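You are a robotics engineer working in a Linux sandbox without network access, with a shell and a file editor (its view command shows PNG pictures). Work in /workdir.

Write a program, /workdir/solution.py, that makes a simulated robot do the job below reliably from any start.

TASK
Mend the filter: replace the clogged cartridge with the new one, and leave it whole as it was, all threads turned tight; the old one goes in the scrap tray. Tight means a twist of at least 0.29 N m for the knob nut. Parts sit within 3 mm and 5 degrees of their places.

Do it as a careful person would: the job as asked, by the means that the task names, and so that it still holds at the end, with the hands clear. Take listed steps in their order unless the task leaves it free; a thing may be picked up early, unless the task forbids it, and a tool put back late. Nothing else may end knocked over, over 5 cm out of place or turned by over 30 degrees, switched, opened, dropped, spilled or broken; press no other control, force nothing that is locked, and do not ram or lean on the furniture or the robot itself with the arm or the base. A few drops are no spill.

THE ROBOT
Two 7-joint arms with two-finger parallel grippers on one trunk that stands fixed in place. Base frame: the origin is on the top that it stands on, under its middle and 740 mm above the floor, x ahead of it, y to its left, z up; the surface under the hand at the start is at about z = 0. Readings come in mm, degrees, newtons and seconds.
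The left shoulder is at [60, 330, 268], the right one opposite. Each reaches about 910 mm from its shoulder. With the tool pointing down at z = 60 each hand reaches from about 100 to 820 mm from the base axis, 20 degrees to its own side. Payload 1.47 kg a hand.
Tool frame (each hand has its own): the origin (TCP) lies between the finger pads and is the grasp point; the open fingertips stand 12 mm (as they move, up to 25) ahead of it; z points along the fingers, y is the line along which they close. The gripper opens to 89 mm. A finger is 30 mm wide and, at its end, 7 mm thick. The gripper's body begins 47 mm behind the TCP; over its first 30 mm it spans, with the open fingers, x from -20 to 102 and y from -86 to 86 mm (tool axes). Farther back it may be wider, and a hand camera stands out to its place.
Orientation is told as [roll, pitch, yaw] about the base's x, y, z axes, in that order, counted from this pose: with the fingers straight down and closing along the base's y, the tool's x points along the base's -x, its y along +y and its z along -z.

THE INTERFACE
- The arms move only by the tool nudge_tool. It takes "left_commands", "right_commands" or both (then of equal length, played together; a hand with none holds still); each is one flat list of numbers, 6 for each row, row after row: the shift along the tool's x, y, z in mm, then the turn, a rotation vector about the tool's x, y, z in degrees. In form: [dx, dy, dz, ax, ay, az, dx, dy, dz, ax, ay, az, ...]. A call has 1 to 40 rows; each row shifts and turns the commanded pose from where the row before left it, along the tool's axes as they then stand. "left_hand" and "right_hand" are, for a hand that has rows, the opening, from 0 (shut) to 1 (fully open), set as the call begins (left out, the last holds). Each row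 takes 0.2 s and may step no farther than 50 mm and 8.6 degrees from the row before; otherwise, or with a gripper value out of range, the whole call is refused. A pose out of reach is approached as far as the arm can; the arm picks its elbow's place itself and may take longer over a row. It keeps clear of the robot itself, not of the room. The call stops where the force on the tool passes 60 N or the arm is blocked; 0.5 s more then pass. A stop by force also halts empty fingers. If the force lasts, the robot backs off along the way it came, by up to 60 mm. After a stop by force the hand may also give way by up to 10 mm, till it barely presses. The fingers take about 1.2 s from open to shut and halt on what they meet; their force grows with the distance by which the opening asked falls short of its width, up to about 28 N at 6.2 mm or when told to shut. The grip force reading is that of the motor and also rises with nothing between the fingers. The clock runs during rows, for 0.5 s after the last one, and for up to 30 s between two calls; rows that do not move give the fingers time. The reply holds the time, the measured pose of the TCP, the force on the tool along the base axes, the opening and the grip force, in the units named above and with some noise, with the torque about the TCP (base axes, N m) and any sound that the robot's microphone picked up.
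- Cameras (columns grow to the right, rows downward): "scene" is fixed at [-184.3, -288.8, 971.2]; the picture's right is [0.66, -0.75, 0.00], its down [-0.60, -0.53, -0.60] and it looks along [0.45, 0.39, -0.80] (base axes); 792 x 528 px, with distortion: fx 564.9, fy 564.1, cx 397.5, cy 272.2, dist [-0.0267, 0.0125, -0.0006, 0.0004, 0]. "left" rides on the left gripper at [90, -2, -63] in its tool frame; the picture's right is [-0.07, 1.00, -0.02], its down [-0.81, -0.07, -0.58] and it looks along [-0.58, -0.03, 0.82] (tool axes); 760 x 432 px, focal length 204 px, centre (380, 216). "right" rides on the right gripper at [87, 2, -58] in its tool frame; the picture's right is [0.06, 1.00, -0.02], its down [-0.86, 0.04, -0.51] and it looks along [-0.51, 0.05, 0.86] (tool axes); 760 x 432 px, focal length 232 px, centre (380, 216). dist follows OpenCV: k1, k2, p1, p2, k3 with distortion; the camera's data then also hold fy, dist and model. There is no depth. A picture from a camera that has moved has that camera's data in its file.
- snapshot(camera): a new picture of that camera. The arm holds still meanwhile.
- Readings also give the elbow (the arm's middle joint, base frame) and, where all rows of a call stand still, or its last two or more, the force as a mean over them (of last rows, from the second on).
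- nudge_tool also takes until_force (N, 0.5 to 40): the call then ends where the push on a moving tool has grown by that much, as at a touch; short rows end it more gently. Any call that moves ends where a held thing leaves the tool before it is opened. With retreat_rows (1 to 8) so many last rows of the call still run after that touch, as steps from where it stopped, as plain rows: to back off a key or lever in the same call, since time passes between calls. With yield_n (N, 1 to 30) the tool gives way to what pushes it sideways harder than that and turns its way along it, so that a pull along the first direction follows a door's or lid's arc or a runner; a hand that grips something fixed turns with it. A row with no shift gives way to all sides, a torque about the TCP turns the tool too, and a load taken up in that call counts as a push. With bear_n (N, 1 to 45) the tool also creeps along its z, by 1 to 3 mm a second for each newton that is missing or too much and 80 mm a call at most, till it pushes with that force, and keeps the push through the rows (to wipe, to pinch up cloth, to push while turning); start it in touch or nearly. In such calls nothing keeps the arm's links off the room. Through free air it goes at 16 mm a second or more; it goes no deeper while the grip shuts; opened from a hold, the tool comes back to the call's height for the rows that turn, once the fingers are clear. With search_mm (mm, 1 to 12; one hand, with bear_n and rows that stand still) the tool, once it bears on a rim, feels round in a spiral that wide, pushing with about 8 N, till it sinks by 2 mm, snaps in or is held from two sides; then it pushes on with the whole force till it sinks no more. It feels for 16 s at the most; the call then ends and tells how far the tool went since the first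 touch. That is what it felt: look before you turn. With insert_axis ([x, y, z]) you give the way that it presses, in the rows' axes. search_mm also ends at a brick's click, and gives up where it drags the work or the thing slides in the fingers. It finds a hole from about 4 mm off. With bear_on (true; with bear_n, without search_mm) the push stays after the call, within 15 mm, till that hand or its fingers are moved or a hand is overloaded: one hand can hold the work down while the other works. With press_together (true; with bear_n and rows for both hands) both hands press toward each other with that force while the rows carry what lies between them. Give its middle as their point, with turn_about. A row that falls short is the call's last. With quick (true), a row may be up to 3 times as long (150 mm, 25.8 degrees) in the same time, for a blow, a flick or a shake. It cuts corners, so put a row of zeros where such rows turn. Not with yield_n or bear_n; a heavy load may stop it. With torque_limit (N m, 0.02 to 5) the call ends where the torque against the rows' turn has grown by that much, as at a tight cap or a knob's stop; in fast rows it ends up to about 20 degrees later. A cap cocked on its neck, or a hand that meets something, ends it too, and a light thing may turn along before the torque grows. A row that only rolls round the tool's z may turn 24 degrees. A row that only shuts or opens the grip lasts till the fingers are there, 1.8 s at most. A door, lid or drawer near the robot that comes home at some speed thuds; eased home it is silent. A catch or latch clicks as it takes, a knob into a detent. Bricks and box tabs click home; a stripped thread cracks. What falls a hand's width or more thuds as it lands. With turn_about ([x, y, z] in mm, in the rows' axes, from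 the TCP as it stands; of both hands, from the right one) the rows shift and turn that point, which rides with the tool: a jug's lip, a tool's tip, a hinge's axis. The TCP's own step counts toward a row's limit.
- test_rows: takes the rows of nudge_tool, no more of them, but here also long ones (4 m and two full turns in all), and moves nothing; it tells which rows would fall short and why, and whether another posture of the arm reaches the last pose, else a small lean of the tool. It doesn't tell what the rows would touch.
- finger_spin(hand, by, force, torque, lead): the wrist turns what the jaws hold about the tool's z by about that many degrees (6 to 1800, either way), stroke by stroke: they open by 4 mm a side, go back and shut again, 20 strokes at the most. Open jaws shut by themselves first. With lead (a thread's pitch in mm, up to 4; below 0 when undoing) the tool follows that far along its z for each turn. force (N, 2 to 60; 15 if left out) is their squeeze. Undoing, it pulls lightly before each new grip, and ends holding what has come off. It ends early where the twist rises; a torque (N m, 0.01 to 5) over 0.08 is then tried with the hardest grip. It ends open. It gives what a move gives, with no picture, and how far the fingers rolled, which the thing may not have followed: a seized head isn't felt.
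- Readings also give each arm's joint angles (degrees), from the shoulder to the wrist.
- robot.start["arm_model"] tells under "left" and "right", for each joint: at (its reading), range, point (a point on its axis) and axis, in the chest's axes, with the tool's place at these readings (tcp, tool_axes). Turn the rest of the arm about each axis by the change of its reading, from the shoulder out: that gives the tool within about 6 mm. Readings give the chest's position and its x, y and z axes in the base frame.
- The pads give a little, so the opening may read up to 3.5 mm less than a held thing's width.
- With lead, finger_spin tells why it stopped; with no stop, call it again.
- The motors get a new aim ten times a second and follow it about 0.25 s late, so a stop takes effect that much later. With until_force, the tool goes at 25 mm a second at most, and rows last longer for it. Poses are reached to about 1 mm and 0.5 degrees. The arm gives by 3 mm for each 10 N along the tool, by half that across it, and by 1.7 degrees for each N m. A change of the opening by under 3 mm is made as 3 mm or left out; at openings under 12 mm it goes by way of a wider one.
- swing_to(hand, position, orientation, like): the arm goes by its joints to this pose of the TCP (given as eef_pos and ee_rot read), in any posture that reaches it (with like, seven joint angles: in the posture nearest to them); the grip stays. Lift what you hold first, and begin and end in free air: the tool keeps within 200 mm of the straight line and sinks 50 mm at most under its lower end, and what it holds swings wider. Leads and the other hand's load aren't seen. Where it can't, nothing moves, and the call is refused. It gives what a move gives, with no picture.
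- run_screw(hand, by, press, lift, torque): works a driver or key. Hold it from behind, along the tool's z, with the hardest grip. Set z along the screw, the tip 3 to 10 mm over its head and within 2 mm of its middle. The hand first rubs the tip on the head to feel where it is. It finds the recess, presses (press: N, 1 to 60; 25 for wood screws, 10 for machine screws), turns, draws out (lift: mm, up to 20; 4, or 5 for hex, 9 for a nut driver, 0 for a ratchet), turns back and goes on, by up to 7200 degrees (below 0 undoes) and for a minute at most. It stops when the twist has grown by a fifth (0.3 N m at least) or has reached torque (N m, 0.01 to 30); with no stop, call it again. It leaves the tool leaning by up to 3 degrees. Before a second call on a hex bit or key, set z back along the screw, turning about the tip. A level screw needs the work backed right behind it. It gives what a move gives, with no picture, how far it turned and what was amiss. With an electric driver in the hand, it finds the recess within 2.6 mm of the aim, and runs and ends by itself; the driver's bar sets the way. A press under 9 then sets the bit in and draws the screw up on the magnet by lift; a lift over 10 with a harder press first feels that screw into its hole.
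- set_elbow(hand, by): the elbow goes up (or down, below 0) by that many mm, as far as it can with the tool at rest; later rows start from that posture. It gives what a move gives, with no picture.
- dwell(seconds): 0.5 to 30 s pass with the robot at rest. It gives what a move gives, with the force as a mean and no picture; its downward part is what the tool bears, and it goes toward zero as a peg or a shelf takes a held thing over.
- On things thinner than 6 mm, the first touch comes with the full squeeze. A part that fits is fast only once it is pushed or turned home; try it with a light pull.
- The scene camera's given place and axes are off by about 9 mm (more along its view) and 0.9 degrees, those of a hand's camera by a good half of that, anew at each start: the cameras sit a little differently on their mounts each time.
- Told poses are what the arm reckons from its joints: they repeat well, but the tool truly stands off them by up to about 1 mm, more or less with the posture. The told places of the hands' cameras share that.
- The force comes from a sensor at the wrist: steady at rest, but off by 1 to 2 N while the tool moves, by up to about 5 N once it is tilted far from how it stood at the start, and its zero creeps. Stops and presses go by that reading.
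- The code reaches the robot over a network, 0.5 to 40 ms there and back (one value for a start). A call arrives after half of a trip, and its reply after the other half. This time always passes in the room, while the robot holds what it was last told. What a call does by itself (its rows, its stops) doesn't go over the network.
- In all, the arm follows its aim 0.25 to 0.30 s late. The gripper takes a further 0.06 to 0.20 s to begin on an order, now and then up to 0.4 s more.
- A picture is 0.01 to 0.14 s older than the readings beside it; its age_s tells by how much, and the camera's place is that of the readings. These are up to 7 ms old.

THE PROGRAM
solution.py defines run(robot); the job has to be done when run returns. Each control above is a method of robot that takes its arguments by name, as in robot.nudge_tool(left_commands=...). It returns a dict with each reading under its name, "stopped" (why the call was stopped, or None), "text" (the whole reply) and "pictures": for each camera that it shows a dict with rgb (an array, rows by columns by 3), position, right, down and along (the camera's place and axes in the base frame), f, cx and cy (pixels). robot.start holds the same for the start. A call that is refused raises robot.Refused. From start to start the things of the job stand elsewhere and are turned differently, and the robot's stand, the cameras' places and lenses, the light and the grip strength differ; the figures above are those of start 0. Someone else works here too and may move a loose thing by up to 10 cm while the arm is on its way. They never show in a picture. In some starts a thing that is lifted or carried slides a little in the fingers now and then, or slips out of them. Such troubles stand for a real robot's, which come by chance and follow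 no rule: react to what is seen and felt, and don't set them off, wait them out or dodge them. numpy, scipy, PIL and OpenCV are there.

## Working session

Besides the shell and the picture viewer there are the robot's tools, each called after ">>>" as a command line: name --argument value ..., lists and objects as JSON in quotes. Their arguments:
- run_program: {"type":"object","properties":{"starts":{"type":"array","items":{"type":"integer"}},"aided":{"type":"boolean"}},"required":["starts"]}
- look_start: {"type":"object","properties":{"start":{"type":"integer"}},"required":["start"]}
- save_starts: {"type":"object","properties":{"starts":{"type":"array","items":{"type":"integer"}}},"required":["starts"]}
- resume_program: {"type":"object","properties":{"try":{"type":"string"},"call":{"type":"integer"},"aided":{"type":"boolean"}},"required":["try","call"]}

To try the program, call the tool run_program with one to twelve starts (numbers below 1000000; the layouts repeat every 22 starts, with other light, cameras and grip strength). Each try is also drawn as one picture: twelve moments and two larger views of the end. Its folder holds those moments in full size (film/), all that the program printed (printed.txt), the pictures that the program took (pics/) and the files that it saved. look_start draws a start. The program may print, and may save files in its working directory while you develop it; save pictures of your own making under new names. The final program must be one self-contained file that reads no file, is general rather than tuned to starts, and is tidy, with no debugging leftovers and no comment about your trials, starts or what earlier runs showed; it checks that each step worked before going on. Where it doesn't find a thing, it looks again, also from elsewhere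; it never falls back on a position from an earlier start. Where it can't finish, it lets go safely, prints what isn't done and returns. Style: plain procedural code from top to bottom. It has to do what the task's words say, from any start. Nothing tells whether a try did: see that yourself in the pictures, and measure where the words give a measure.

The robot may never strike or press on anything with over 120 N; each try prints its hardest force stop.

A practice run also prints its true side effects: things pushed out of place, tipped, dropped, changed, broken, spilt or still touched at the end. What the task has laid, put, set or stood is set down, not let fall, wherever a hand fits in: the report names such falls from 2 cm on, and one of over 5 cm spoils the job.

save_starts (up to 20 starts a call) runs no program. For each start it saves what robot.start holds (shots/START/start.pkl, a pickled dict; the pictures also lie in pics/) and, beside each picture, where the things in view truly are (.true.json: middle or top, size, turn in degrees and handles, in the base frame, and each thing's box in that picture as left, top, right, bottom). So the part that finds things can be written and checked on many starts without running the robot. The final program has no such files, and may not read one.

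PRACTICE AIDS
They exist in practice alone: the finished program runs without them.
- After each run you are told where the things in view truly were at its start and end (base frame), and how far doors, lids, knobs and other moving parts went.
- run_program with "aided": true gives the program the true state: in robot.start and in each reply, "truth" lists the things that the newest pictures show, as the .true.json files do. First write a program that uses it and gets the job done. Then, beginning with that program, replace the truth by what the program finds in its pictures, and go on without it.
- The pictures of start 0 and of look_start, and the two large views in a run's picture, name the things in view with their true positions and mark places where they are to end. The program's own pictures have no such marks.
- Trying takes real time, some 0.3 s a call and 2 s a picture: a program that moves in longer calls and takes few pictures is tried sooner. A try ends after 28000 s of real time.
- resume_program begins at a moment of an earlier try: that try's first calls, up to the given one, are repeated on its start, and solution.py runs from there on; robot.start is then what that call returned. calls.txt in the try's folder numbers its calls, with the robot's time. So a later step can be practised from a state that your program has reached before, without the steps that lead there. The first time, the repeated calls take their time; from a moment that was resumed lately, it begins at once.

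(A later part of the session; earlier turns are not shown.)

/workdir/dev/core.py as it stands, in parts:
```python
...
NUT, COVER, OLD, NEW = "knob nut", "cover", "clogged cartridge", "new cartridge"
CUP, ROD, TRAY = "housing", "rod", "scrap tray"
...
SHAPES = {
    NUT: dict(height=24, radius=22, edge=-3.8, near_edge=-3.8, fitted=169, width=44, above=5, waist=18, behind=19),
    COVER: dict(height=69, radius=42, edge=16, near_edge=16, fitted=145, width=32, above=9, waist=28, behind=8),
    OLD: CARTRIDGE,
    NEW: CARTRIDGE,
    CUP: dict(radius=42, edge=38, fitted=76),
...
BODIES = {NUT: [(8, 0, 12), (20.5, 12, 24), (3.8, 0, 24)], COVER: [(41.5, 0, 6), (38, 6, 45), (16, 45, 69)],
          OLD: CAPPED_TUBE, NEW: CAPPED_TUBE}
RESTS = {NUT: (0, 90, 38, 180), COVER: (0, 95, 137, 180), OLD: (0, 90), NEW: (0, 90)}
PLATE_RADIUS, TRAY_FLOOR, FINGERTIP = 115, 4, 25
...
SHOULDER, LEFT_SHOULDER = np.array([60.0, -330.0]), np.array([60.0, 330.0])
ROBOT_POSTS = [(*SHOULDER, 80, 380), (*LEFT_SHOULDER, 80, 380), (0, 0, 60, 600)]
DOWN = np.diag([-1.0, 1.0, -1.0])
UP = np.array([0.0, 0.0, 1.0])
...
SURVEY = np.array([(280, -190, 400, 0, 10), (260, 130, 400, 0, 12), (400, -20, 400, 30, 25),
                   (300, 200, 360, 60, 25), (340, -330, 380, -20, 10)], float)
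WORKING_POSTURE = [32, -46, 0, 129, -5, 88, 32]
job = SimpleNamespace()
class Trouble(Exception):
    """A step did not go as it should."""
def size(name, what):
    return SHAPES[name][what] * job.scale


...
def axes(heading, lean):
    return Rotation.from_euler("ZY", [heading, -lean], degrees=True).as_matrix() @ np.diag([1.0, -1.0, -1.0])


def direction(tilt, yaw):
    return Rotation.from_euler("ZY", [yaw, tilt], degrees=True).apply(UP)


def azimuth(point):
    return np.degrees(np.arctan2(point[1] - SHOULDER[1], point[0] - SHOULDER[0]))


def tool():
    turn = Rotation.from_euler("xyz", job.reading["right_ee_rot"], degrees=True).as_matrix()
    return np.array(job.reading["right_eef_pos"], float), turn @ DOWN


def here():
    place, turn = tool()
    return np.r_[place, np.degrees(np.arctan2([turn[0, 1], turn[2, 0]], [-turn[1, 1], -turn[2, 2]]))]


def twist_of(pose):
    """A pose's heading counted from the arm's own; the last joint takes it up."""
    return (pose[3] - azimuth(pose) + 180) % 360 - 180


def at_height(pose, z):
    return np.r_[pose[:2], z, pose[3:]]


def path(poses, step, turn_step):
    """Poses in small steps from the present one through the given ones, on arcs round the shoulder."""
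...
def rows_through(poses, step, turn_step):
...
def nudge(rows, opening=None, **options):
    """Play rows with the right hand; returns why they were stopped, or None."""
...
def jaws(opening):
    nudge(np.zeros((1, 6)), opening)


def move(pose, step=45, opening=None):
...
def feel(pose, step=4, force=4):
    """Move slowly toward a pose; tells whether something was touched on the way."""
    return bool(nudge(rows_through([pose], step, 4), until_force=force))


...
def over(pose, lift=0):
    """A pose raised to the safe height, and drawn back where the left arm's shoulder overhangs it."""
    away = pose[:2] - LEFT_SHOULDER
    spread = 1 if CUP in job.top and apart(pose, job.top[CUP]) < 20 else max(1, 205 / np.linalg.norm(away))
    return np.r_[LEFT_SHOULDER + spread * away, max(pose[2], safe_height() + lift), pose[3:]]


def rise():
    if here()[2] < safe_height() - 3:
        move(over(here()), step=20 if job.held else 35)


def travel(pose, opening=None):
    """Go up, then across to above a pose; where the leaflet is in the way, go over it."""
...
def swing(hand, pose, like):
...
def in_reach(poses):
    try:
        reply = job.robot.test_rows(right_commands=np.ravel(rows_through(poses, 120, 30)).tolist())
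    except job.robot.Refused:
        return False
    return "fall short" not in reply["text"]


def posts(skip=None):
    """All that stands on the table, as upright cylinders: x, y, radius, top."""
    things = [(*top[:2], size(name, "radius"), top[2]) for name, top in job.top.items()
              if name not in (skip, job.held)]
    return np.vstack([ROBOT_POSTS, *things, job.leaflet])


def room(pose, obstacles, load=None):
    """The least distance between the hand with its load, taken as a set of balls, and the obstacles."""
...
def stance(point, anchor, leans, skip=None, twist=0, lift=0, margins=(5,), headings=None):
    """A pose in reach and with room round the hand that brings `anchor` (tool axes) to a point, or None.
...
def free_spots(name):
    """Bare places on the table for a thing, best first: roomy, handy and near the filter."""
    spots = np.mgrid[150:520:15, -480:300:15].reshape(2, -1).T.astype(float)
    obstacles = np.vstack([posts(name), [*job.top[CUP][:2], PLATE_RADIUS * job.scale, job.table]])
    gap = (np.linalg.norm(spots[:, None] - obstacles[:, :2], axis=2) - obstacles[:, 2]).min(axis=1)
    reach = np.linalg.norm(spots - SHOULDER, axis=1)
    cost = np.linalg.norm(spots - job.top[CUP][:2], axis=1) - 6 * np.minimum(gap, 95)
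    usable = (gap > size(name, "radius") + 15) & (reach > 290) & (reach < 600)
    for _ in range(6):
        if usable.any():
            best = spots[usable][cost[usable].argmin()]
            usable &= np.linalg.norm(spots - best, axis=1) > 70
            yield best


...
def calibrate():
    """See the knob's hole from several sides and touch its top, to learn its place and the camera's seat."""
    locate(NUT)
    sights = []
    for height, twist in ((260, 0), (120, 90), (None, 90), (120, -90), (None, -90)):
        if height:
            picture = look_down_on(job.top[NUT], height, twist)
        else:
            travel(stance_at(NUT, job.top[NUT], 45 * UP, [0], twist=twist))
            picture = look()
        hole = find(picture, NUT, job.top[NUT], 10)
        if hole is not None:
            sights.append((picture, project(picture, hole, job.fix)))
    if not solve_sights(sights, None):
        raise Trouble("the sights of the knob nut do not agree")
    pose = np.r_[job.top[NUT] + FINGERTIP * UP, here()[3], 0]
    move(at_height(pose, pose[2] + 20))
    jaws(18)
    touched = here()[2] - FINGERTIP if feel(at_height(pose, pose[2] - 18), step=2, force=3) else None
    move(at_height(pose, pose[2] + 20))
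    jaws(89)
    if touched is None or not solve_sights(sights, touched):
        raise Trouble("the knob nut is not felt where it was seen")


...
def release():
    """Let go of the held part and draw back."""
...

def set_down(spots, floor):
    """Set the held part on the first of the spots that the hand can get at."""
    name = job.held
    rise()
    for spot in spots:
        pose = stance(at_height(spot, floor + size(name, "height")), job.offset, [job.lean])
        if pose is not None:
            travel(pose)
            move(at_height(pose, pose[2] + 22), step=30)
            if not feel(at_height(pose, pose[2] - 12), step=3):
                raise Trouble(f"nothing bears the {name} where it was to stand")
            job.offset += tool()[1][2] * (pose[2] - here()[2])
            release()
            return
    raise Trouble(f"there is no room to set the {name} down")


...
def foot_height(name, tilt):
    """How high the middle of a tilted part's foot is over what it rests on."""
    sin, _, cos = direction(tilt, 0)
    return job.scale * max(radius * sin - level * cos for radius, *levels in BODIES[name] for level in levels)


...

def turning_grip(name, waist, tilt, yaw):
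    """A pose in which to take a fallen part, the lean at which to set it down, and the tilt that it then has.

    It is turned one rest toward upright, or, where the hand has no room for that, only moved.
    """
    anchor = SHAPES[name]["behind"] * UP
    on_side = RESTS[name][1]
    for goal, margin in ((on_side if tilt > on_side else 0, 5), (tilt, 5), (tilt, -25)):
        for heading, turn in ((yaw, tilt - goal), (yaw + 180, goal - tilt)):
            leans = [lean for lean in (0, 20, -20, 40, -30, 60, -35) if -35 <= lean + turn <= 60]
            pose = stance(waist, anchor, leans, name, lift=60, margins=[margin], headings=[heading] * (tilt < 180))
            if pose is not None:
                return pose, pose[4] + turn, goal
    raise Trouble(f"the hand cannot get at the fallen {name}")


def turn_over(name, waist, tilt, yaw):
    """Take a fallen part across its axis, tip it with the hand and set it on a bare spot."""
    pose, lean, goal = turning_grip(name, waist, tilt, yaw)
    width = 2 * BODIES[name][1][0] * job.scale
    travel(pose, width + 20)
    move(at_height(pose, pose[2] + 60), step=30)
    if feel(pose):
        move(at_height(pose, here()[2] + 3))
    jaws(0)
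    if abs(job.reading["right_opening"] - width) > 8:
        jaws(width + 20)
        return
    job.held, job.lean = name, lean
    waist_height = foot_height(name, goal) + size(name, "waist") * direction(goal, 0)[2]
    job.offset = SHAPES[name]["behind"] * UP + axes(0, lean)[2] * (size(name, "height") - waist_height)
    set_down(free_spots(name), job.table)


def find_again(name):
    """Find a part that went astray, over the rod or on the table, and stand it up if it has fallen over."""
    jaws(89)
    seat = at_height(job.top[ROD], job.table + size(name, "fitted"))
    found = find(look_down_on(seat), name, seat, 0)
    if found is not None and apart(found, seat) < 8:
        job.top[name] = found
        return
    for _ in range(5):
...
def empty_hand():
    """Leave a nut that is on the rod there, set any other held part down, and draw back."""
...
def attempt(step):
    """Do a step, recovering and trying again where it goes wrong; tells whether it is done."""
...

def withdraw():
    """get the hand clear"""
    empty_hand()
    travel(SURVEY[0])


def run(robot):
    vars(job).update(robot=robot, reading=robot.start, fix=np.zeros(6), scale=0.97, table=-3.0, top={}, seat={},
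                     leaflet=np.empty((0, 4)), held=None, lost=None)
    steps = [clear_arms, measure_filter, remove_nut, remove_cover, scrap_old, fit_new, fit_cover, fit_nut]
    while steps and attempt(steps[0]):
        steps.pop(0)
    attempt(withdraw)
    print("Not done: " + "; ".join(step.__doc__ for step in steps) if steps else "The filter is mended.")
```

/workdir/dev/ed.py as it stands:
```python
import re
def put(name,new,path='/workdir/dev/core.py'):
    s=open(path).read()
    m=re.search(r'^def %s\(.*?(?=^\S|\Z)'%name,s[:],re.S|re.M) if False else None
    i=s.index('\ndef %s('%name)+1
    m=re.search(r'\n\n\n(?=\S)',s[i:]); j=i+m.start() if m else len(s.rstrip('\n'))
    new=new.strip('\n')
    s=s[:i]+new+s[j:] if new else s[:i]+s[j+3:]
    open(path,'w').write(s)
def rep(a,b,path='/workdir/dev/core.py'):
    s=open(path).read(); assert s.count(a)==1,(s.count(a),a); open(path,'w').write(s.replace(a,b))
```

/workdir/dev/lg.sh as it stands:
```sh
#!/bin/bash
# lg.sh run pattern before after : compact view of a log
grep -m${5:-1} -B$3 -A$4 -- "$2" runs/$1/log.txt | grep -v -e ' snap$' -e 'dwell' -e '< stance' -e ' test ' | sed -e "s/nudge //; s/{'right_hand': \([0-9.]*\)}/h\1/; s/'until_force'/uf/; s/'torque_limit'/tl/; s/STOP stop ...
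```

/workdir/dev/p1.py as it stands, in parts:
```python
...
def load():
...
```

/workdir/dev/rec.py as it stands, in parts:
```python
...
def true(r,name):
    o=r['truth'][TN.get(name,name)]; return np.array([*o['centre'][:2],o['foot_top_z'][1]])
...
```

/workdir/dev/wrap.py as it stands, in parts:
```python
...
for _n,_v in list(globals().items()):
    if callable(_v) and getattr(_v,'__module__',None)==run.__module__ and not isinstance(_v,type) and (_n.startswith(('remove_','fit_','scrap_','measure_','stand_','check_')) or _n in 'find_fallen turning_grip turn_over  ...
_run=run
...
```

```bash
cd /workdir && W=170 dev/lg.sh 018_start15 '< turning_grip' 1 12 2| grep -v fit_body; grep -n 'TRUE' runs/018_start15/log.txt | grep nut | tail -3 | cut -c1-150; python3 - <<'E'
import pickle,json,glob,numpy as np,cv2
ims=[]
for s in range(22):
    st=pickle.load(open(f'/workdir/shots/{s}/start.pkl','rb')); p=st['pictures']['scene']
    t=json.load(open(glob.glob(f'/workdir/shots/{s}/pics/*scene*.true.json')[0])); t=t['things'] if isinstance(t,dict) else t
    z=min(o['foot_top_z'][0] for o in t if 'foot_top_z' in o)
    X,Y=np.meshgrid(np.arange(1000,-200,-6.),np.arange(700,-700,-6.),indexing='ij')
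    P=np.stack([X,Y,X*0+z],-1)-p['position']; R=np.array([p['right'],p['down'],p['along']]); c=P@R.T
    uv=(c[...,:2]/c[...,2:]*p['f']+[p['cx'],p['cy']]).astype(np.float32)
    im=cv2.remap(p['rgb'],uv[...,0],uv[...,1],1).copy()
    for x in (600,700,800): cv2.line(im,(110,(1000-x)//6),(130,(1000-x)//6),(0,255,0),1)
    cv2.putText(im,str(s),(2,14),0,.5,(255,255,0),1); ims.append(im)
ims+= [ims[0]*0]*2
cv2.imwrite('/workdir/view/a.png',np.vstack([np.hstack(ims[i:i+6]) for i in range(0,24,6)])[...,::-1])
E
```

```text
< turning_grip nut [330.0 -182.0 16.1] 90 174 -> [330.0 -182.0 35.1 174.0 0.0 0.0 90.0] 
#340 t450 [331.1 -182.5 201.0] rot[0.1 0.4 -5.8] F[0.0 0.0 -0.6] Tz-0.02 o60.8 h0.69
#341 t452 [329.7 -182.2 94.7] rot[-0.2 -0.3 -6.0] F[0.0 -0.1 -0.7] Tz-0.01 o60.8 
#342 t455 [330.2 -181.4 47.8] rot[0.0 0.1 -6.0] F[-0.6 0.1 0.5] Tz-0.01 o61.2 {uf: 4} STOP 14 the force on the tool changed by as mu
#343 t456 [329.5 -182.5 51.0] rot[0.1 0.0 -6.0] F[-0.2 0.0 -1.0] Tz0.00 o60.8 
MOVED clogged [268.0 -257.0 40.0] -143.0 -> [269.0 -254.0 40.0] -142.0  seen at #344
MOVED scrap tray [265.0 -258.0 9.0] -85.0 -> [266.0 -255.0 9.0] -84.0  seen at #344
#344 t457 [331.1 -181.6 53.1] rot[0.3 -0.2 -6.0] F[0.3 0.5 3.5] Tz0.00 o29.6 h0.0
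MOVED nut [337.0 -182.0 13.0] 85.0 -> [337.0 -175.0 14.0] 85.0 tilt 90 seen at #345
#345 t459 [330.8 -181.8 53.1] rot[0.2 -0.2 -6.0] F[-0.3 -0.1 -0.9] Tz-0.01 o61.6 h0.69
#346 t460 [330.8 -181.8 53.1] rot[0.2 -0.2 -6.0] F[-0.3 0.2 -0.8] Tz-0.01 o88.4 h1.0
#348 t462 [330.5 -181.8 199.9] rot[0.0 -0.2 -6.0] F[0.0 0.0 -0.8] Tz-0.01 o88.4 
--
< turning_grip nut [332.0 -175.0 12.1] 90 174 -> [332.0 -175.0 31.1 174.0 0.0 0.0 90.0] 
#364 t484 [332.6 -175.7 201.6] rot[-0.3 0.5 -6.4] F[-0.2 0.2 -0.5] Tz-0.01 o61.6 h0.69
#365 t486 [332.1 -174.4 91.0] rot[0.1 -0.3 -5.9] F[-0.2 -0.2 -0.7] Tz0.01 o61.6 
#366 t489 [333.0 -174.3 47.8] rot[0.0 -0.4 -5.9] F[-0.3 -0.1 0.7] Tz-0.01 o61.6 {uf: 4} STOP 13 the force on the tool changed by as mu
#367 t489 [331.4 -175.4 50.6] rot[-0.1 0.3 -5.9] F[-0.2 -0.1 -0.8] Tz-0.01 o61.6 
MOVED clogged [269.0 -254.0 40.0] -142.0 -> [270.0 -249.0 40.0] -141.0  seen at #368
MOVED scrap tray [266.0 -255.0 9.0] -84.0 -> [268.0 -250.0 9.0] -84.0  seen at #368
#368 t491 [332.0 -175.3 51.8] rot[-0.1 0.3 -5.9] F[0.1 -0.6 1.6] Tz0.01 o31.6 h0.0
MOVED nut [337.0 -176.0 13.0] 85.0 -> [337.0 -172.0 14.0] 85.0 tilt 90 seen at #369
MOVED scrap tray [268.0 -250.0 9.0] -84.0 -> [266.0 -252.0 9.0] -84.0  seen at #369
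#369 t492 [331.3 -174.9 50.7] rot[-0.1 0.3 -5.9] F[-0.1 0.2 -0.7] Tz-0.01 o61.6 h0.69
#370 t494 [331.3 -174.9 50.7] rot[-0.1 0.3 -5.9] F[-0.2 -0.2 -0.7] Tz0.00 o88.8 h1.0
440:< find knob nut [264.6 19.6 161.6] 0 -> None  TRUE [335.0 -182.0 44.0] tilt 90
681:< find knob nut [264.6 19.6 161.6] 0 -> None  TRUE [341.0 -175.0 44.0] tilt 90
875:< find knob nut [264.6 19.6 161.6] 0 -> None  TRUE [347.0 -193.0 37.0] tilt 90
```

View /workdir/view/a.png

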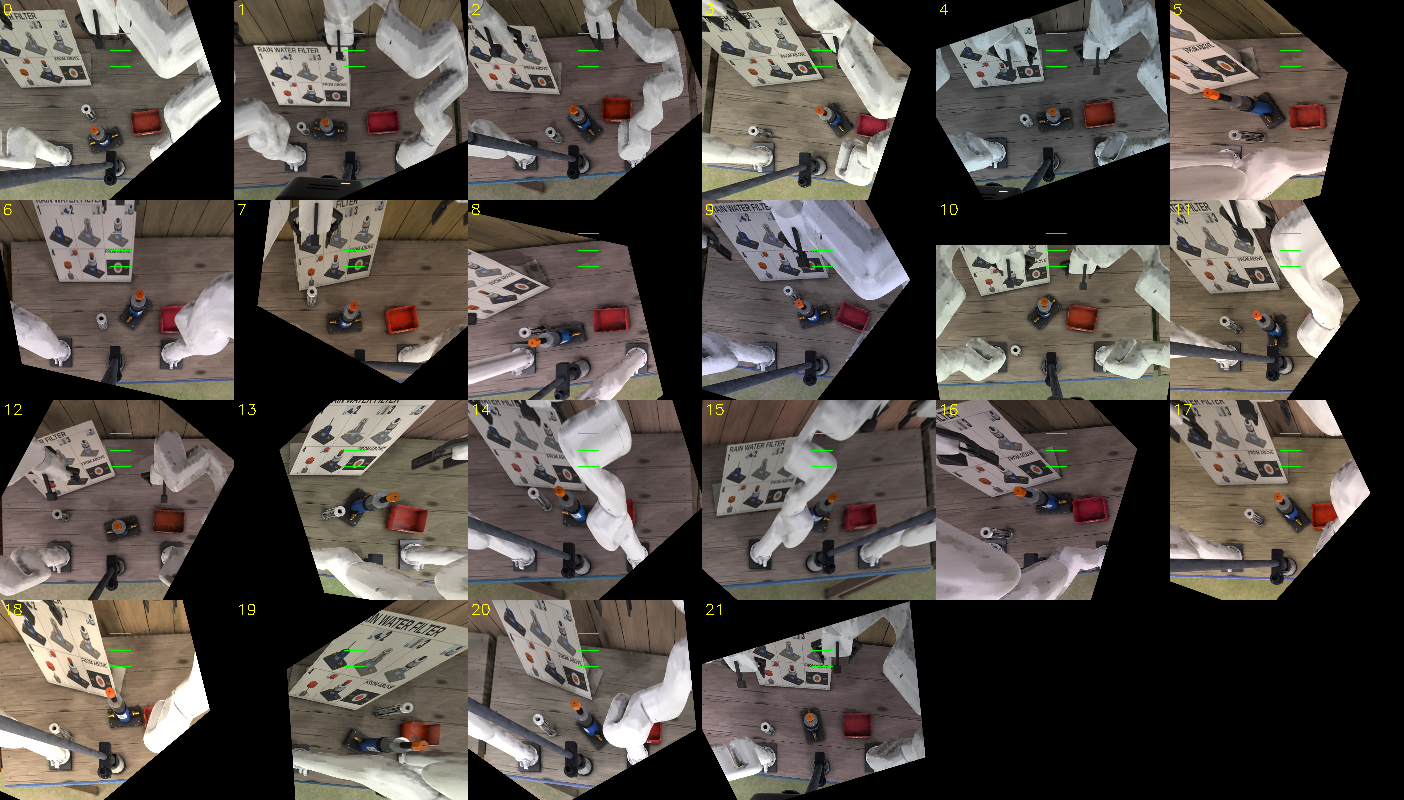

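```bash
cd /workdir && for f in runs/*/log.txt; do grep -A1 'held thing left' $f | tr '\n' ' ' | sed -e 's/rot.*o\([0-9]\)/o\1/' | awk -v f=$f '{print f": "$0}' | cut -c1-260; done; for s in 4 8; do echo == $s; grep -e '^> \(grip\|remove\|fit_\|scrap\)' -e 'left the tool' runs/015_start$s/log.txt | cut -c1-90 | head -20; done
```

```text
runs/010_start4/log.txt:   #123 t186 nudge [359.7 150.8 143.8] o0.0  INHAND [3.8 13.1 119.8] tilt 0 yaw -92.0 STOP stopped in row 5 (right hand): the held thing left the tool; the comma | heard: thud ! set_down Trouble('the cover slipped out of the fingers') 
runs/015_start4/log.txt:   #193 t276 nudge [450.8 -93.5 122.0] o12.4  INHAND [28.0 -67.3 192.3] tilt 92 yaw -113.0 STOP stopped in row 12 (right hand): the held thing left the tool; the comm | heard: thud ! locate Trouble('the knob nut slipped out of the finge
runs/015_start8/log.txt:   #112 t150 nudge [191.7 73.0 205.1] o37.2  INHAND [-0.2 -0.4 144.1] tilt 0 yaw -81.0 STOP stopped in row 6 (right hand): the held thing left the tool; the comma ! locate Trouble('the clogged cartridge slipped out of the fingers') 
runs/018_start14/log.txt:   #268 t303 nudge [241.0 240.2 106.5] o19.1  INHAND [1.2 -9.4 136.5] tilt 90 yaw 14.0 STOP stopped in row 7 (right hand): the held thing left the tool; the comma ! set_down Trouble('the clogged cartridge slipped out of the fingers') 
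runs/018_start19/log.txt:   #289 t376 nudge [283.5 227.4 213.8] o23.0  INHAND [-12.7 3.2 188.8] tilt 90 yaw -26.0 STOP stopped in row 9 (right hand): the held thing left the tool; the comma | heard: thud ! set_down Trouble('the clogged cartridge slipped out of
== 4
> grip knob nut [0.0]
> remove_nut
> remove_cover
> grip cover [0.0]
> scrap_old
> grip clogged cartridge [0.0]
> fit_new
> grip new cartridge
> fit_cover
> grip cover
> fit_nut
> grip knob nut
  #193 t276 nudge [450.8 -93.5 122.0] rot[0.2 0.2 -148.4] F[-0.1 0.2 -0.2] Tz0.00 o7.6  IN
> fit_nut
> grip knob nut
  #228 t317 nudge [313.1 -39.9 201.7] rot[-0.1 5.4 -169.5] F[0.1 0.3 -0.1] Tz0.00 o12.4  I
> fit_nut
> grip knob nut
== 8
> grip knob nut [0.0]
> remove_nut
> remove_cover
> grip cover [0.0]
> scrap_old
> grip clogged cartridge [0.0]
  #112 t150 nudge [191.7 73.0 205.1] rot[-0.1 0.0 -107.9] F[-0.6 0.0 0.5] Tz0.01 o37.2  IN
> scrap_old
> grip clogged cartridge [0.0]
> fit_new
> grip new cartridge
> fit_cover
> grip cover
> fit_nut
> grip knob nut
```

```bash
cd /workdir && python3 - <<'E'
import sys; sys.path.insert(0,'dev')
from ed import *
rep('''ROBOT_POSTS = [(*SHOULDER, 80, 380), (*LEFT_SHOULDER, 80, 380), (0, 0, 60, 600)]
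''','''# Upright cylinders (x, y, radius, top): both arms' bases, the trunk, and the wall behind the table.
FIXED_POSTS = [(*SHOULDER, 80, 380), (*LEFT_SHOULDER, 80, 380), (0, 0, 60, 600), (20690, 0, 20000, 2000)]
''')
rep("np.vstack([ROBOT_POSTS,","np.vstack([FIXED_POSTS,")
rep('''def set_down(spots, floor):''','''def set_down(spots, floor, headings=None):''')
rep('''job.offset, [job.lean])
        if pose is not None:''','''job.offset, [job.lean], headings=headings)
        if pose is not None:''')
put('turning_grip','''
def turning_grip(name, waist, tilt, yaw):
    """A pose in which to take a fallen part, the way to tip the hand (1 or -1), and the tilt to bring it to.

    That is the next rest toward upright or, where the hand has no room for the turn, the tilt that it has.
    """
    on_side = RESTS[name][1]
    yaws = (yaw, yaw + 180) if name in (OLD, NEW) else (yaw,)  # a cartridge's ends are alike
    for goal, margin in ((on_side if tilt > on_side else 0, 5), (tilt, 5), (tilt, -25)):
        for way in (1, -1):
            leans = [lean for lean in (0, 20, -20, 40, -30, 60, -35) if -35 <= lean + way * (tilt - goal) <= 60]
            headings = [end + 90 - 90 * way for end in yaws if tilt < 180]
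            pose = stance(waist, SHAPES[name]["behind"] * UP, leans, name, lift=60, margins=[margin], headings=headings)
            if pose is not None:
                return pose, way, goal
    raise Trouble(f"the hand cannot get at the fallen {name}")


def grip_fallen(name, pose):
    """Take a fallen part across its axis, farther along it where a finger meets something; tells whether it is held."""
    width = 2 * BODIES[name][1][0] * job.scale
    travel(pose, width + 20)
    for shift in (0, -11, 11):
        aim = pose + np.r_[shift * direction(90, pose[3]), 0, 0]
        move(at_height(aim, aim[2] + 50), step=30)
        if feel(aim):
            move(at_height(aim, here()[2] + 2))
        if here()[2] < aim[2] + 8:
            jaws(0)
            if abs(job.reading["right_opening"] - width) < 8:
                job.held = name
                return True
            jaws(width + 20)
        move(at_height(aim, aim[2] + 50), step=30)
    return False
''')
put('turn_over','''
def turn_over(name, waist, tilt, yaw):
    """Tip a fallen part with the hand and set it on a bare spot, with room for the next turn if it needs one."""
    pose, way, goal = turning_grip(name, waist, tilt, yaw)
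    if not grip_fallen(name, pose):
        return
    place, turn = tool()
    anchor = turn.T @ (waist - place) * [1, 0, 1]
    waist_height = foot_height(name, goal) + size(name, "waist") * direction(goal, 0)[2]
    job.lean = pose[4] + way * (tilt - goal)
    job.offset = anchor + axes(0, job.lean)[2] * (size(name, "height") - waist_height)
    rise()
    for spot in free_spots(name) if goal else []:
        next_grip = stance(at_height(spot, job.table + waist_height), anchor, [15 - 45 * way], lift=60, margins=[20])
        if next_grip is not None and stance(at_height(spot, job.table + waist_height), anchor, [job.lean], headings=[next_grip[3]]) is not None:
            set_down([spot], job.table, [next_grip[3]])
            return
    set_down(free_spots(name), job.table)


def reset_arm():
    """Take the empty hand high up and into the working posture, since a steep lean can flip its wrist."""
    jaws(89)
    nudge(rows_through([at_height(here(), SURVEY[0][2])], 45, 7.5))
    swing("right", SURVEY[0], WORKING_POSTURE)
''')
rep('''    jaws(89)
    seat = at_height(job.top[ROD]''','''    reset_arm()
    seat = at_height(job.top[ROD]''')
rep('''        turn_over(name, waist, tilt, yaw)
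        jaws(89)
''','''        turn_over(name, waist, tilt, yaw)
        reset_arm()
''')
E
ls runs/018_start16/pics | sed -n '60,64p'; grep -n snap runs/018_start16/log.txt | sed -n '45,52p'
```

```text
189_right.png
202_right.json
202_right.png
205_right.json
205_right.png
384:  #286 snap
388:  #290 snap
397:  #299 snap
400:  #302 snap
429:  #320 snap
432:  #323 snap
436:  #327 snap
445:  #336 snap
```

```bash
cd /workdir && python3 - <<'E'
import sys; sys.path.insert(0,'dev')
from ed import *
put('stance','''
def stance(point, anchor, leans, skip=None, twist=0, lift=0, margins=(5,), headings=None, later=()):
    """A pose in reach and with room round the hand that brings `anchor` (tool axes) to a point, or None.

    The first margin and lean that work are taken, with a twist near the given one. The thing `skip` is no
    obstacle. The hand must be able to take the leans `later` there too, and to go `lift` over its safe height.
    """
    obstacles = posts(skip)
    for margin in margins:
        for lean in leans:
            choices = []
            for heading in headings or azimuth(point) + np.arange(-135, 136, 15):
                poses = [np.r_[point - axes(heading, lean) @ anchor, heading, each] for each in (lean, *later)]
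                gap = min(room(pose, obstacles) for pose in poses)
                if gap > margin and abs(twist_of(poses[0])) < 150:
                    choices.append((abs(twist_of(poses[0]) - twist) / 20 - min(gap, 20), poses))
            for _, (pose, *others) in sorted(choices, key=lambda choice: choice[0]):
                if in_reach([over(here()), over(pose), at_height(pose, pose[2] + 35), pose, *others, over(pose, lift)]):
                    return pose
    return None
''')
rep('def set_down(spots, floor, headings=None):','def set_down(spots, floor, later=()):')
rep('[job.lean], headings=headings)','[job.lean], later=later)')
put('turn_over','''
def turn_over(name, waist, tilt, yaw):
    """Tip a fallen part with the hand and set it on a bare spot, with room for the next turn if it needs one."""
    pose, way, goal = turning_grip(name, waist, tilt, yaw)
    if grip_fallen(name, pose):
        place, turn = tool()
        waist_height = foot_height(name, goal) + size(name, "waist") * direction(goal, 0)[2]
        job.lean = pose[4] + way * (tilt - goal)
        job.offset = turn.T @ (waist - place) * [1, 0, 1] + axes(0, job.lean)[2] * (size(name, "height") - waist_height)
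        set_down(free_spots(name), job.table, later=[15 - 45 * way] if goal else [])
''')
rep('''    for _ in range(6):
        if usable.any():
            best = spots[usable][cost[usable].argmin()]
            usable &= np.linalg.norm(spots - best, axis=1) > 70
            yield best
''','''    while usable.any():
        best = spots[usable][cost[usable].argmin()]
        usable &= np.linalg.norm(spots - best, axis=1) > 70
        yield best
''')
rep('''def withdraw():
    """get the hand clear"""
    empty_hand()
    travel(SURVEY[0])
''','''def withdraw():
    """get the hand clear"""
    empty_hand()
    travel(SURVEY[0])


def let_go():
    """set the held part down where the hand is"""
    feel(at_height(here(), job.table + FINGERTIP))
    release()
''')
rep('''    attempt(withdraw)
''','''    if not attempt(withdraw) and job.held:
        attempt(let_go)
''')
E
cat dev/core.py dev/wrap.py > solution.py; python3 -c "import solution"; awk 'length>120' dev/core.py
python3 - <<'E'
import cv2,numpy as np,glob
fs=[f'/workdir/runs/018_start16/pics/{n}_right.png' for n in (202,205,208,211,215,224)]
import os
fs=[f for f in sorted(glob.glob('/workdir/runs/018_start16/pics/*_right.png')) if 205<=int(os.path.basename(f)[:3])<=240][:6]
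ims=[cv2.imread(f)[90:330,220:540] for f in fs]
cv2.imwrite('/workdir/view/a.png',cv2.resize(np.vstack([np.hstack(ims[:3]),np.hstack(ims[3:])]),None,fx=1.3,fy=1.3))
E
```

```text
Traceback (most recent call last):
  File "<stdin>", line 6, in <module>
ValueError: all the input array dimensions except for the concatenation axis must match exactly, but along dimension 1, the array at index 0 has size 960 and the array at index 1 has size 640
```

View /workdir/view/a.png

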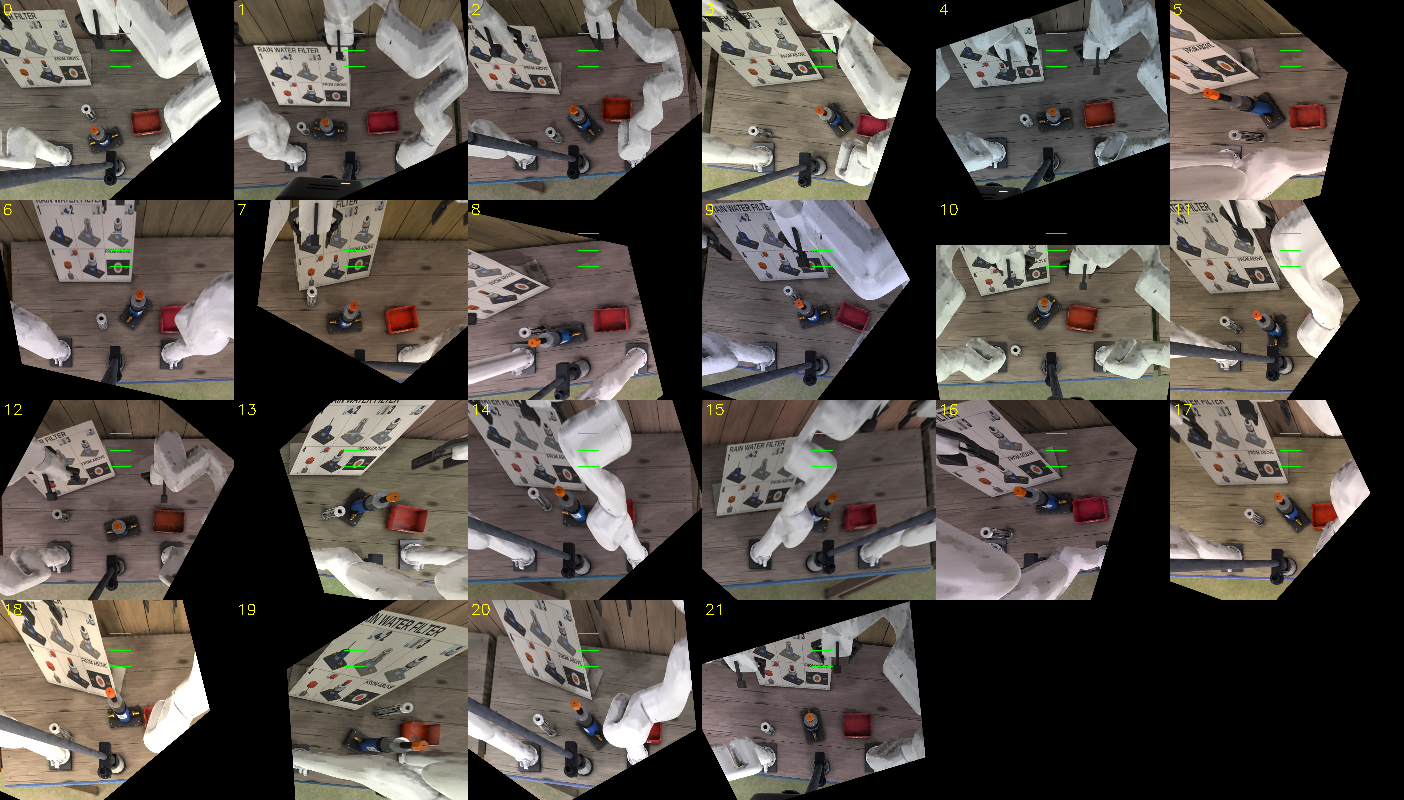

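```bash
cd /workdir && python3 - <<'E'
import cv2,numpy as np,glob,os
fs=[f for f in sorted(glob.glob('/workdir/runs/018_start16/pics/*_right.png')) if 200<=int(os.path.basename(f)[:3])<=240][:6]
ims=[cv2.imread(f)[130:290,270:490] for f in fs]
cv2.imwrite('/workdir/view/a.png',cv2.resize(np.vstack([np.hstack(ims[:3]),np.hstack(ims[3:])]),None,fx=1.5,fy=1.5))
E
```

```text
(no output)
```

View /workdir/view/a.png

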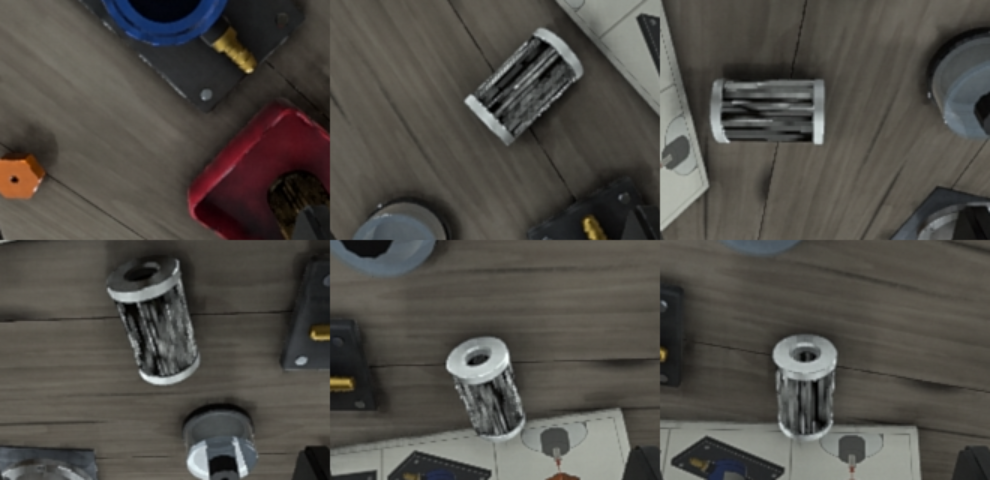

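>>> run_program --starts '[1,2,4,6,9,8,3,10,16,18,14,19]' --aided true

```text
start 1: the program ran to its end; ended at 363 s after 253 calls; force stops 0; side effects: none; picture: runs/019_start1/film.png
truly, at the start (base frame, mm): filter housing middle [213.0, 128.0, 73.0], turned -94.0 degrees; new cartridge middle [212.0, 271.0, 39.0], turned 93.0 degrees; filter cover middle [213.0, 128.0, 101.0], turned -94.0 degrees; knob nut middle [213.0, 128.0, 146.0], turned 55.0 degrees; clogged cartridge middle [213.0, 128.0, 63.0], turned -94.0 degrees; tray top [260.0, -184.0, 2.0], turned -85.0 degrees; leaflet middle [456.0, 217.0, 130.0], turned -91.0 degrees; scrap tray middle [260.0, -184.0, 15.0], turned -85.0 degrees
truly, at the end (base frame, mm): filter housing middle [213.0, 129.0, 73.0], turned -94.0 degrees; new cartridge middle [214.0, 128.0, 63.0], turned 98.0 degrees; filter cover middle [214.0, 128.0, 101.0], turned -95.0 degrees; knob nut middle [213.0, 129.0, 145.0], turned -115.0 degrees; clogged cartridge middle [261.0, -183.0, 43.0], turned -130.0 degrees; scrap tray middle [260.0, -184.0, 15.0], turned -85.0 degrees
The filter is mended.
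t 363.2 calls 253 scale 0.934 table 0.3

start 2: the program ran to its end; ended at 377 s after 254 calls; force stops 0; side effects: none; picture: runs/019_start2/film.png
truly, at the start (base frame, mm): filter housing middle [242.0, -23.0, 69.0], turned -138.0 degrees; new cartridge middle [161.0, 140.0, 34.0], turned -130.0 degrees; filter cover middle [242.0, -23.0, 100.0], turned -138.0 degrees; knob nut middle [242.0, -23.0, 147.0], turned -56.0 degrees; clogged cartridge middle [242.0, -23.0, 60.0], turned -138.0 degrees; tray top [323.0, -219.0, -6.0], turned -92.0 degrees; scrap tray middle [323.0, -219.0, 9.0], turned -92.0 degrees; leaflet middle [532.0, 331.0, 123.0], turned -93.0 degrees
truly, at the end (base frame, mm): filter housing middle [243.0, -21.0, 69.0], turned -138.0 degrees; new cartridge middle [242.0, -21.0, 60.0], turned -148.0 degrees; filter cover middle [242.0, -21.0, 100.0], turned -133.0 degrees; knob nut middle [243.0, -21.0, 146.0], turned -170.0 degrees; clogged cartridge middle [325.0, -218.0, 38.0], turned -177.0 degrees; tray top [323.0, -218.0, -6.0], turned -92.0 degrees; scrap tray middle [323.0, -218.0, 9.0], turned -92.0 degrees
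The filter is mended.
t 377.1 calls 254 scale 0.993 table -8.3

start 4: the program ran to its end; ended at 392 s after 261 calls; force stops 0; side effects: none; picture: runs/019_start4/film.png
truly, at the start (base frame, mm): filter housing middle [249.0, -29.0, 70.0], turned -83.0 degrees; new cartridge middle [238.0, 133.0, 34.0], turned 18.0 degrees; filter cover middle [249.0, -29.0, 100.0], turned -83.0 degrees; knob nut middle [249.0, -29.0, 147.0], turned 89.0 degrees; clogged cartridge middle [249.0, -29.0, 60.0], turned -83.0 degrees; tray top [281.0, -292.0, -6.0], turned -83.0 degrees; scrap tray middle [281.0, -292.0, 7.0], turned -83.0 degrees; leaflet middle [561.0, 252.0, 123.0], turned -85.0 degrees
truly, at the end (base frame, mm): filter housing middle [249.0, -29.0, 70.0], turned -82.0 degrees; new cartridge middle [249.0, -28.0, 60.0], turned 7.0 degrees; filter cover middle [249.0, -28.0, 100.0], turned -85.0 degrees; knob nut middle [249.0, -29.0, 146.0], turned 141.0 degrees; clogged cartridge middle [281.0, -290.0, 38.0], turned -130.0 degrees; tray top [281.0, -292.0, -6.0], turned -83.0 degrees; scrap tray middle [281.0, -292.0, 7.0], turned -83.0 degrees
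The filter is mended.
t 392.0 calls 261 scale 0.998 table -9.3

start 6: the program ran to its end; ended at 356 s after 249 calls; force stops 0; side effects: none; picture: runs/019_start6/film.png
truly, at the start (base frame, mm): filter housing middle [301.0, -112.0, 71.0], turned -35.0 degrees; new cartridge middle [222.0, 76.0, 36.0], turned -3.0 degrees; filter cover middle [301.0, -112.0, 100.0], turned -35.0 degrees; knob nut middle [301.0, -112.0, 144.0], turned -35.0 degrees; clogged cartridge middle [301.0, -112.0, 61.0], turned -35.0 degrees; tray top [251.0, -337.0, -2.0], turned -88.0 degrees; leaflet middle [565.0, 128.0, 127.0], turned -90.0 degrees; scrap tray middle [251.0, -337.0, 11.0], turned -88.0 degrees
truly, at the end (base frame, mm): filter housing middle [301.0, -112.0, 71.0], turned -35.0 degrees; new cartridge middle [301.0, -113.0, 61.0], turned -28.0 degrees; filter cover middle [301.0, -112.0, 100.0], turned -36.0 degrees; knob nut middle [301.0, -112.0, 144.0], turned -10.0 degrees; clogged cartridge middle [250.0, -338.0, 40.0], turned -79.0 degrees; tray top [251.0, -337.0, -2.0], turned -88.0 degrees; scrap tray middle [251.0, -337.0, 11.0], turned -88.0 degrees
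The filter is mended.
t 355.9 calls 249 scale 0.959 table -6.1

start 9: the program ran to its end; ended at 386 s after 270 calls; force stops 0; side effects: none; picture: runs/019_start9/film.png
truly, at the start (base frame, mm): filter housing middle [302.0, 32.0, 68.0], turned -75.0 degrees; new cartridge middle [414.0, 144.0, 35.0], turned 95.0 degrees; filter cover middle [302.0, 32.0, 96.0], turned -75.0 degrees; knob nut middle [302.0, 32.0, 140.0], turned -115.0 degrees; clogged cartridge middle [302.0, 32.0, 59.0], turned -75.0 degrees; tray top [289.0, -207.0, -2.0], turned -112.0 degrees; scrap tray middle [289.0, -207.0, 12.0], turned -112.0 degrees; leaflet middle [627.0, 164.0, 127.0], turned -87.0 degrees
truly, at the end (base frame, mm): filter housing middle [302.0, 33.0, 68.0], turned -77.0 degrees; new cartridge middle [302.0, 33.0, 59.0], turned 95.0 degrees; filter cover middle [302.0, 33.0, 96.0], turned -77.0 degrees; knob nut middle [302.0, 33.0, 139.0], turned -146.0 degrees; clogged cartridge middle [291.0, -206.0, 39.0], turned -103.0 degrees; tray top [289.0, -207.0, -2.0], turned -112.0 degrees; scrap tray middle [289.0, -207.0, 13.0], turned -112.0 degrees
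The filter is mended.
t 386.5 calls 270 scale 0.927 table -3.6

start 8: the program ran to its end; ended at 333 s after 244 calls; force stops 0; side effects: none; picture: runs/019_start8/film.png
truly, at the start (base frame, mm): filter housing middle [191.0, 73.0, 71.0], turned -79.0 degrees; new cartridge middle [222.0, 220.0, 37.0], turned 20.0 degrees; filter cover middle [191.0, 73.0, 100.0], turned -79.0 degrees; knob nut middle [191.0, 73.0, 146.0], turned 54.0 degrees; clogged cartridge middle [191.0, 73.0, 61.0], turned -79.0 degrees; tray top [285.0, -188.0, -1.0], turned -86.0 degrees; leaflet middle [464.0, 414.0, 127.0], turned -64.0 degrees; scrap tray middle [285.0, -188.0, 13.0], turned -86.0 degrees
truly, at the end (base frame, mm): filter housing middle [191.0, 73.0, 71.0], turned -79.0 degrees; new cartridge middle [191.0, 73.0, 61.0], turned 3.0 degrees; filter cover middle [191.0, 73.0, 100.0], turned -77.0 degrees; knob nut middle [191.0, 73.0, 144.0], turned -98.0 degrees; clogged cartridge middle [285.0, -188.0, 41.0], turned -119.0 degrees; tray top [285.0, -188.0, -1.0], turned -86.0 degrees; scrap tray middle [285.0, -188.0, 13.0], turned -86.0 degrees
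The filter is mended.
t 333.3 calls 244 scale 0.955 table -3.7

start 3: the program ran to its end; ended at 727 s after 549 calls; force stops 0; side effects: rf knob on the floor; picture: runs/019_start3/film.png
truly, at the start (base frame, mm): filter housing middle [280.0, -111.0, 69.0], turned -142.0 degrees; new cartridge middle [194.0, 305.0, 35.0], turned 58.0 degrees; filter cover middle [280.0, -111.0, 98.0], turned -142.0 degrees; knob nut middle [280.0, -111.0, 143.0], turned 80.0 degrees; clogged cartridge middle [280.0, -111.0, 60.0], turned -142.0 degrees; tray top [236.0, -335.0, -2.0], turned -99.0 degrees; leaflet middle [599.0, 190.0, 127.0], turned -83.0 degrees; scrap tray middle [236.0, -335.0, 13.0], turned -99.0 degrees
truly, at the end (base frame, mm): filter housing middle [280.0, -111.0, 69.0], turned -142.0 degrees; new cartridge middle [280.0, -111.0, 60.0], turned -18.0 degrees; filter cover middle [280.0, -111.0, 98.0], turned -143.0 degrees; clogged cartridge middle [237.0, -335.0, 40.0], turned 171.0 degrees; scrap tray middle [237.0, -335.0, 13.0], turned -99.0 degrees
Trying to screw the knob nut on tight: the knob nut slipped out of the fingers.
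Trying to screw the knob nut on tight: the knob nut slipped out of the fingers.
Trying to screw the knob nut on tight: the knob nut slipped out of the fingers.
Trying to screw the knob nut on tight: the hand did not get where it should.
Not done: screw the knob nut on tight
t 727.5 calls 549 scale 0.939 table -3.7

start 10: the program ran to its end; ended at 387 s after 268 calls; force stops 0; side effects: none; picture: runs/019_start10/film.png
truly, at the start (base frame, mm): filter housing middle [325.0, 36.0, 70.0], turned -43.0 degrees; new cartridge middle [90.0, 198.0, 35.0], turned -14.0 degrees; filter cover middle [325.0, 36.0, 99.0], turned -43.0 degrees; knob nut middle [325.0, 36.0, 144.0], turned -108.0 degrees; clogged cartridge middle [325.0, 36.0, 60.0], turned -43.0 degrees; tray top [283.0, -186.0, -3.0], turned -100.0 degrees; scrap tray middle [283.0, -186.0, 12.0], turned -100.0 degrees; leaflet middle [559.0, 225.0, 126.0], turned -79.0 degrees
truly, at the end (base frame, mm): filter housing middle [325.0, 36.0, 70.0], turned -43.0 degrees; new cartridge middle [325.0, 36.0, 60.0], turned 73.0 degrees; filter cover middle [325.0, 36.0, 99.0], turned -43.0 degrees; knob nut middle [325.0, 36.0, 143.0], turned 4.0 degrees; clogged cartridge middle [284.0, -185.0, 40.0], turned -64.0 degrees; tray top [283.0, -186.0, -3.0], turned -100.0 degrees; scrap tray middle [283.0, -186.0, 12.0], turned -100.0 degrees
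The filter is mended.
t 386.7 calls 268 scale 0.961 table -5.2

start 16: the program ran to its end; ended at 398 s after 267 calls; force stops 0; side effects: none; picture: runs/019_start16/film.png
truly, at the start (base frame, mm): filter housing middle [357.0, -17.0, 77.0], turned -86.0 degrees; new cartridge middle [176.0, 252.0, 41.0], turned 35.0 degrees; filter cover middle [357.0, -17.0, 107.0], turned -86.0 degrees; knob nut middle [357.0, -17.0, 153.0], turned -86.0 degrees; clogged cartridge middle [357.0, -17.0, 67.0], turned -86.0 degrees; tray top [318.0, -242.0, 1.0], turned -81.0 degrees; leaflet middle [542.0, 172.0, 130.0], turned -73.0 degrees; scrap tray middle [318.0, -242.0, 16.0], turned -81.0 degrees
truly, at the end (base frame, mm): filter housing middle [357.0, -16.0, 77.0], turned -86.0 degrees; new cartridge middle [357.0, -16.0, 67.0], turned 78.0 degrees; filter cover middle [357.0, -16.0, 107.0], turned -86.0 degrees; knob nut middle [357.0, -16.0, 153.0], turned -99.0 degrees; clogged cartridge middle [319.0, -242.0, 45.0], turned -113.0 degrees; tray top [318.0, -242.0, 1.0], turned -81.0 degrees; scrap tray middle [318.0, -242.0, 16.0], turned -81.0 degrees
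The filter is mended.
t 398.0 calls 267 scale 1.002 table -4.1

start 18: the program ran to its end; ended at 461 s after 332 calls; force stops 0; side effects: none; picture: runs/019_start18/film.png
truly, at the start (base frame, mm): filter housing middle [280.0, -54.0, 66.0], turned -84.0 degrees; new cartridge middle [162.0, 285.0, 32.0], turned -5.0 degrees; filter cover middle [280.0, -54.0, 95.0], turned -84.0 degrees; knob nut middle [280.0, -54.0, 141.0], turned 55.0 degrees; clogged cartridge middle [280.0, -54.0, 57.0], turned -84.0 degrees; tray top [258.0, -261.0, -6.0], turned -84.0 degrees; leaflet middle [524.0, 170.0, 123.0], turned -104.0 degrees; scrap tray middle [258.0, -261.0, 9.0], turned -84.0 degrees
truly, at the end (base frame, mm): filter housing middle [280.0, -54.0, 66.0], turned -84.0 degrees; new cartridge middle [279.0, -54.0, 57.0], turned -28.0 degrees; filter cover middle [280.0, -54.0, 95.0], turned -84.0 degrees; knob nut middle [280.0, -54.0, 139.0], turned -41.0 degrees; clogged cartridge middle [260.0, -260.0, 36.0], turned -116.0 degrees; tray top [258.0, -261.0, -6.0], turned -84.0 degrees; scrap tray middle [258.0, -261.0, 9.0], turned -84.0 degrees
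Trying to fit the new cartridge: the new cartridge does not stand where it was left.
The filter is mended.
t 461.4 calls 332 scale 0.950 table -7.8

start 14: the program ran to its end; ended at 409 s after 268 calls; force stops 0; side effects: none; picture: runs/019_start14/film.png
truly, at the start (base frame, mm): filter housing middle [291.0, 0.0, 76.0], turned -93.0 degrees; new cartridge middle [352.0, 202.0, 40.0], turned 96.0 degrees; filter cover middle [291.0, 0.0, 107.0], turned -93.0 degrees; knob nut middle [291.0, 0.0, 155.0], turned 130.0 degrees; clogged cartridge middle [291.0, 0.0, 66.0], turned -93.0 degrees; tray top [304.0, -220.0, -1.0], turned -89.0 degrees; leaflet middle [555.0, 172.0, 127.0], turned -94.0 degrees; scrap tray middle [304.0, -220.0, 12.0], turned -89.0 degrees
truly, at the end (base frame, mm): filter housing middle [291.0, 0.0, 76.0], turned -93.0 degrees; new cartridge middle [291.0, 0.0, 66.0], turned 91.0 degrees; filter cover middle [291.0, 0.0, 107.0], turned -93.0 degrees; knob nut middle [291.0, 0.0, 155.0], turned -174.0 degrees; clogged cartridge middle [306.0, -220.0, 44.0], turned -124.0 degrees; tray top [304.0, -220.0, -1.0], turned -89.0 degrees; scrap tray middle [304.0, -220.0, 12.0], turned -89.0 degrees
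The filter is mended.
t 408.5 calls 268 scale 1.025 table -5.4

start 19: the program ran to its end; ended at 439 s after 283 calls; force stops 0; side effects: none; picture: runs/019_start19/film.png
truly, at the start (base frame, mm): filter housing middle [142.0, -49.0, 76.0], turned -118.0 degrees; new cartridge middle [331.0, -153.0, 41.0], turned -109.0 degrees; filter cover middle [142.0, -49.0, 106.0], turned -118.0 degrees; knob nut middle [142.0, -49.0, 152.0], turned -12.0 degrees; clogged cartridge middle [142.0, -49.0, 66.0], turned -118.0 degrees; tray top [204.0, -360.0, 2.0], turned -95.0 degrees; leaflet middle [486.0, 170.0, 131.0], turned -102.0 degrees; scrap tray middle [204.0, -360.0, 15.0], turned -95.0 degrees
truly, at the end (base frame, mm): filter housing middle [142.0, -49.0, 76.0], turned -118.0 degrees; new cartridge middle [142.0, -49.0, 66.0], turned -112.0 degrees; filter cover middle [142.0, -48.0, 106.0], turned -119.0 degrees; knob nut middle [142.0, -49.0, 151.0], turned -136.0 degrees; clogged cartridge middle [205.0, -361.0, 45.0], turned -173.0 degrees; tray top [204.0, -360.0, 2.0], turned -95.0 degrees; scrap tray middle [204.0, -360.0, 15.0], turned -95.0 degrees
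The filter is mended.
t 438.7 calls 283 scale 0.984 table -3.1
```

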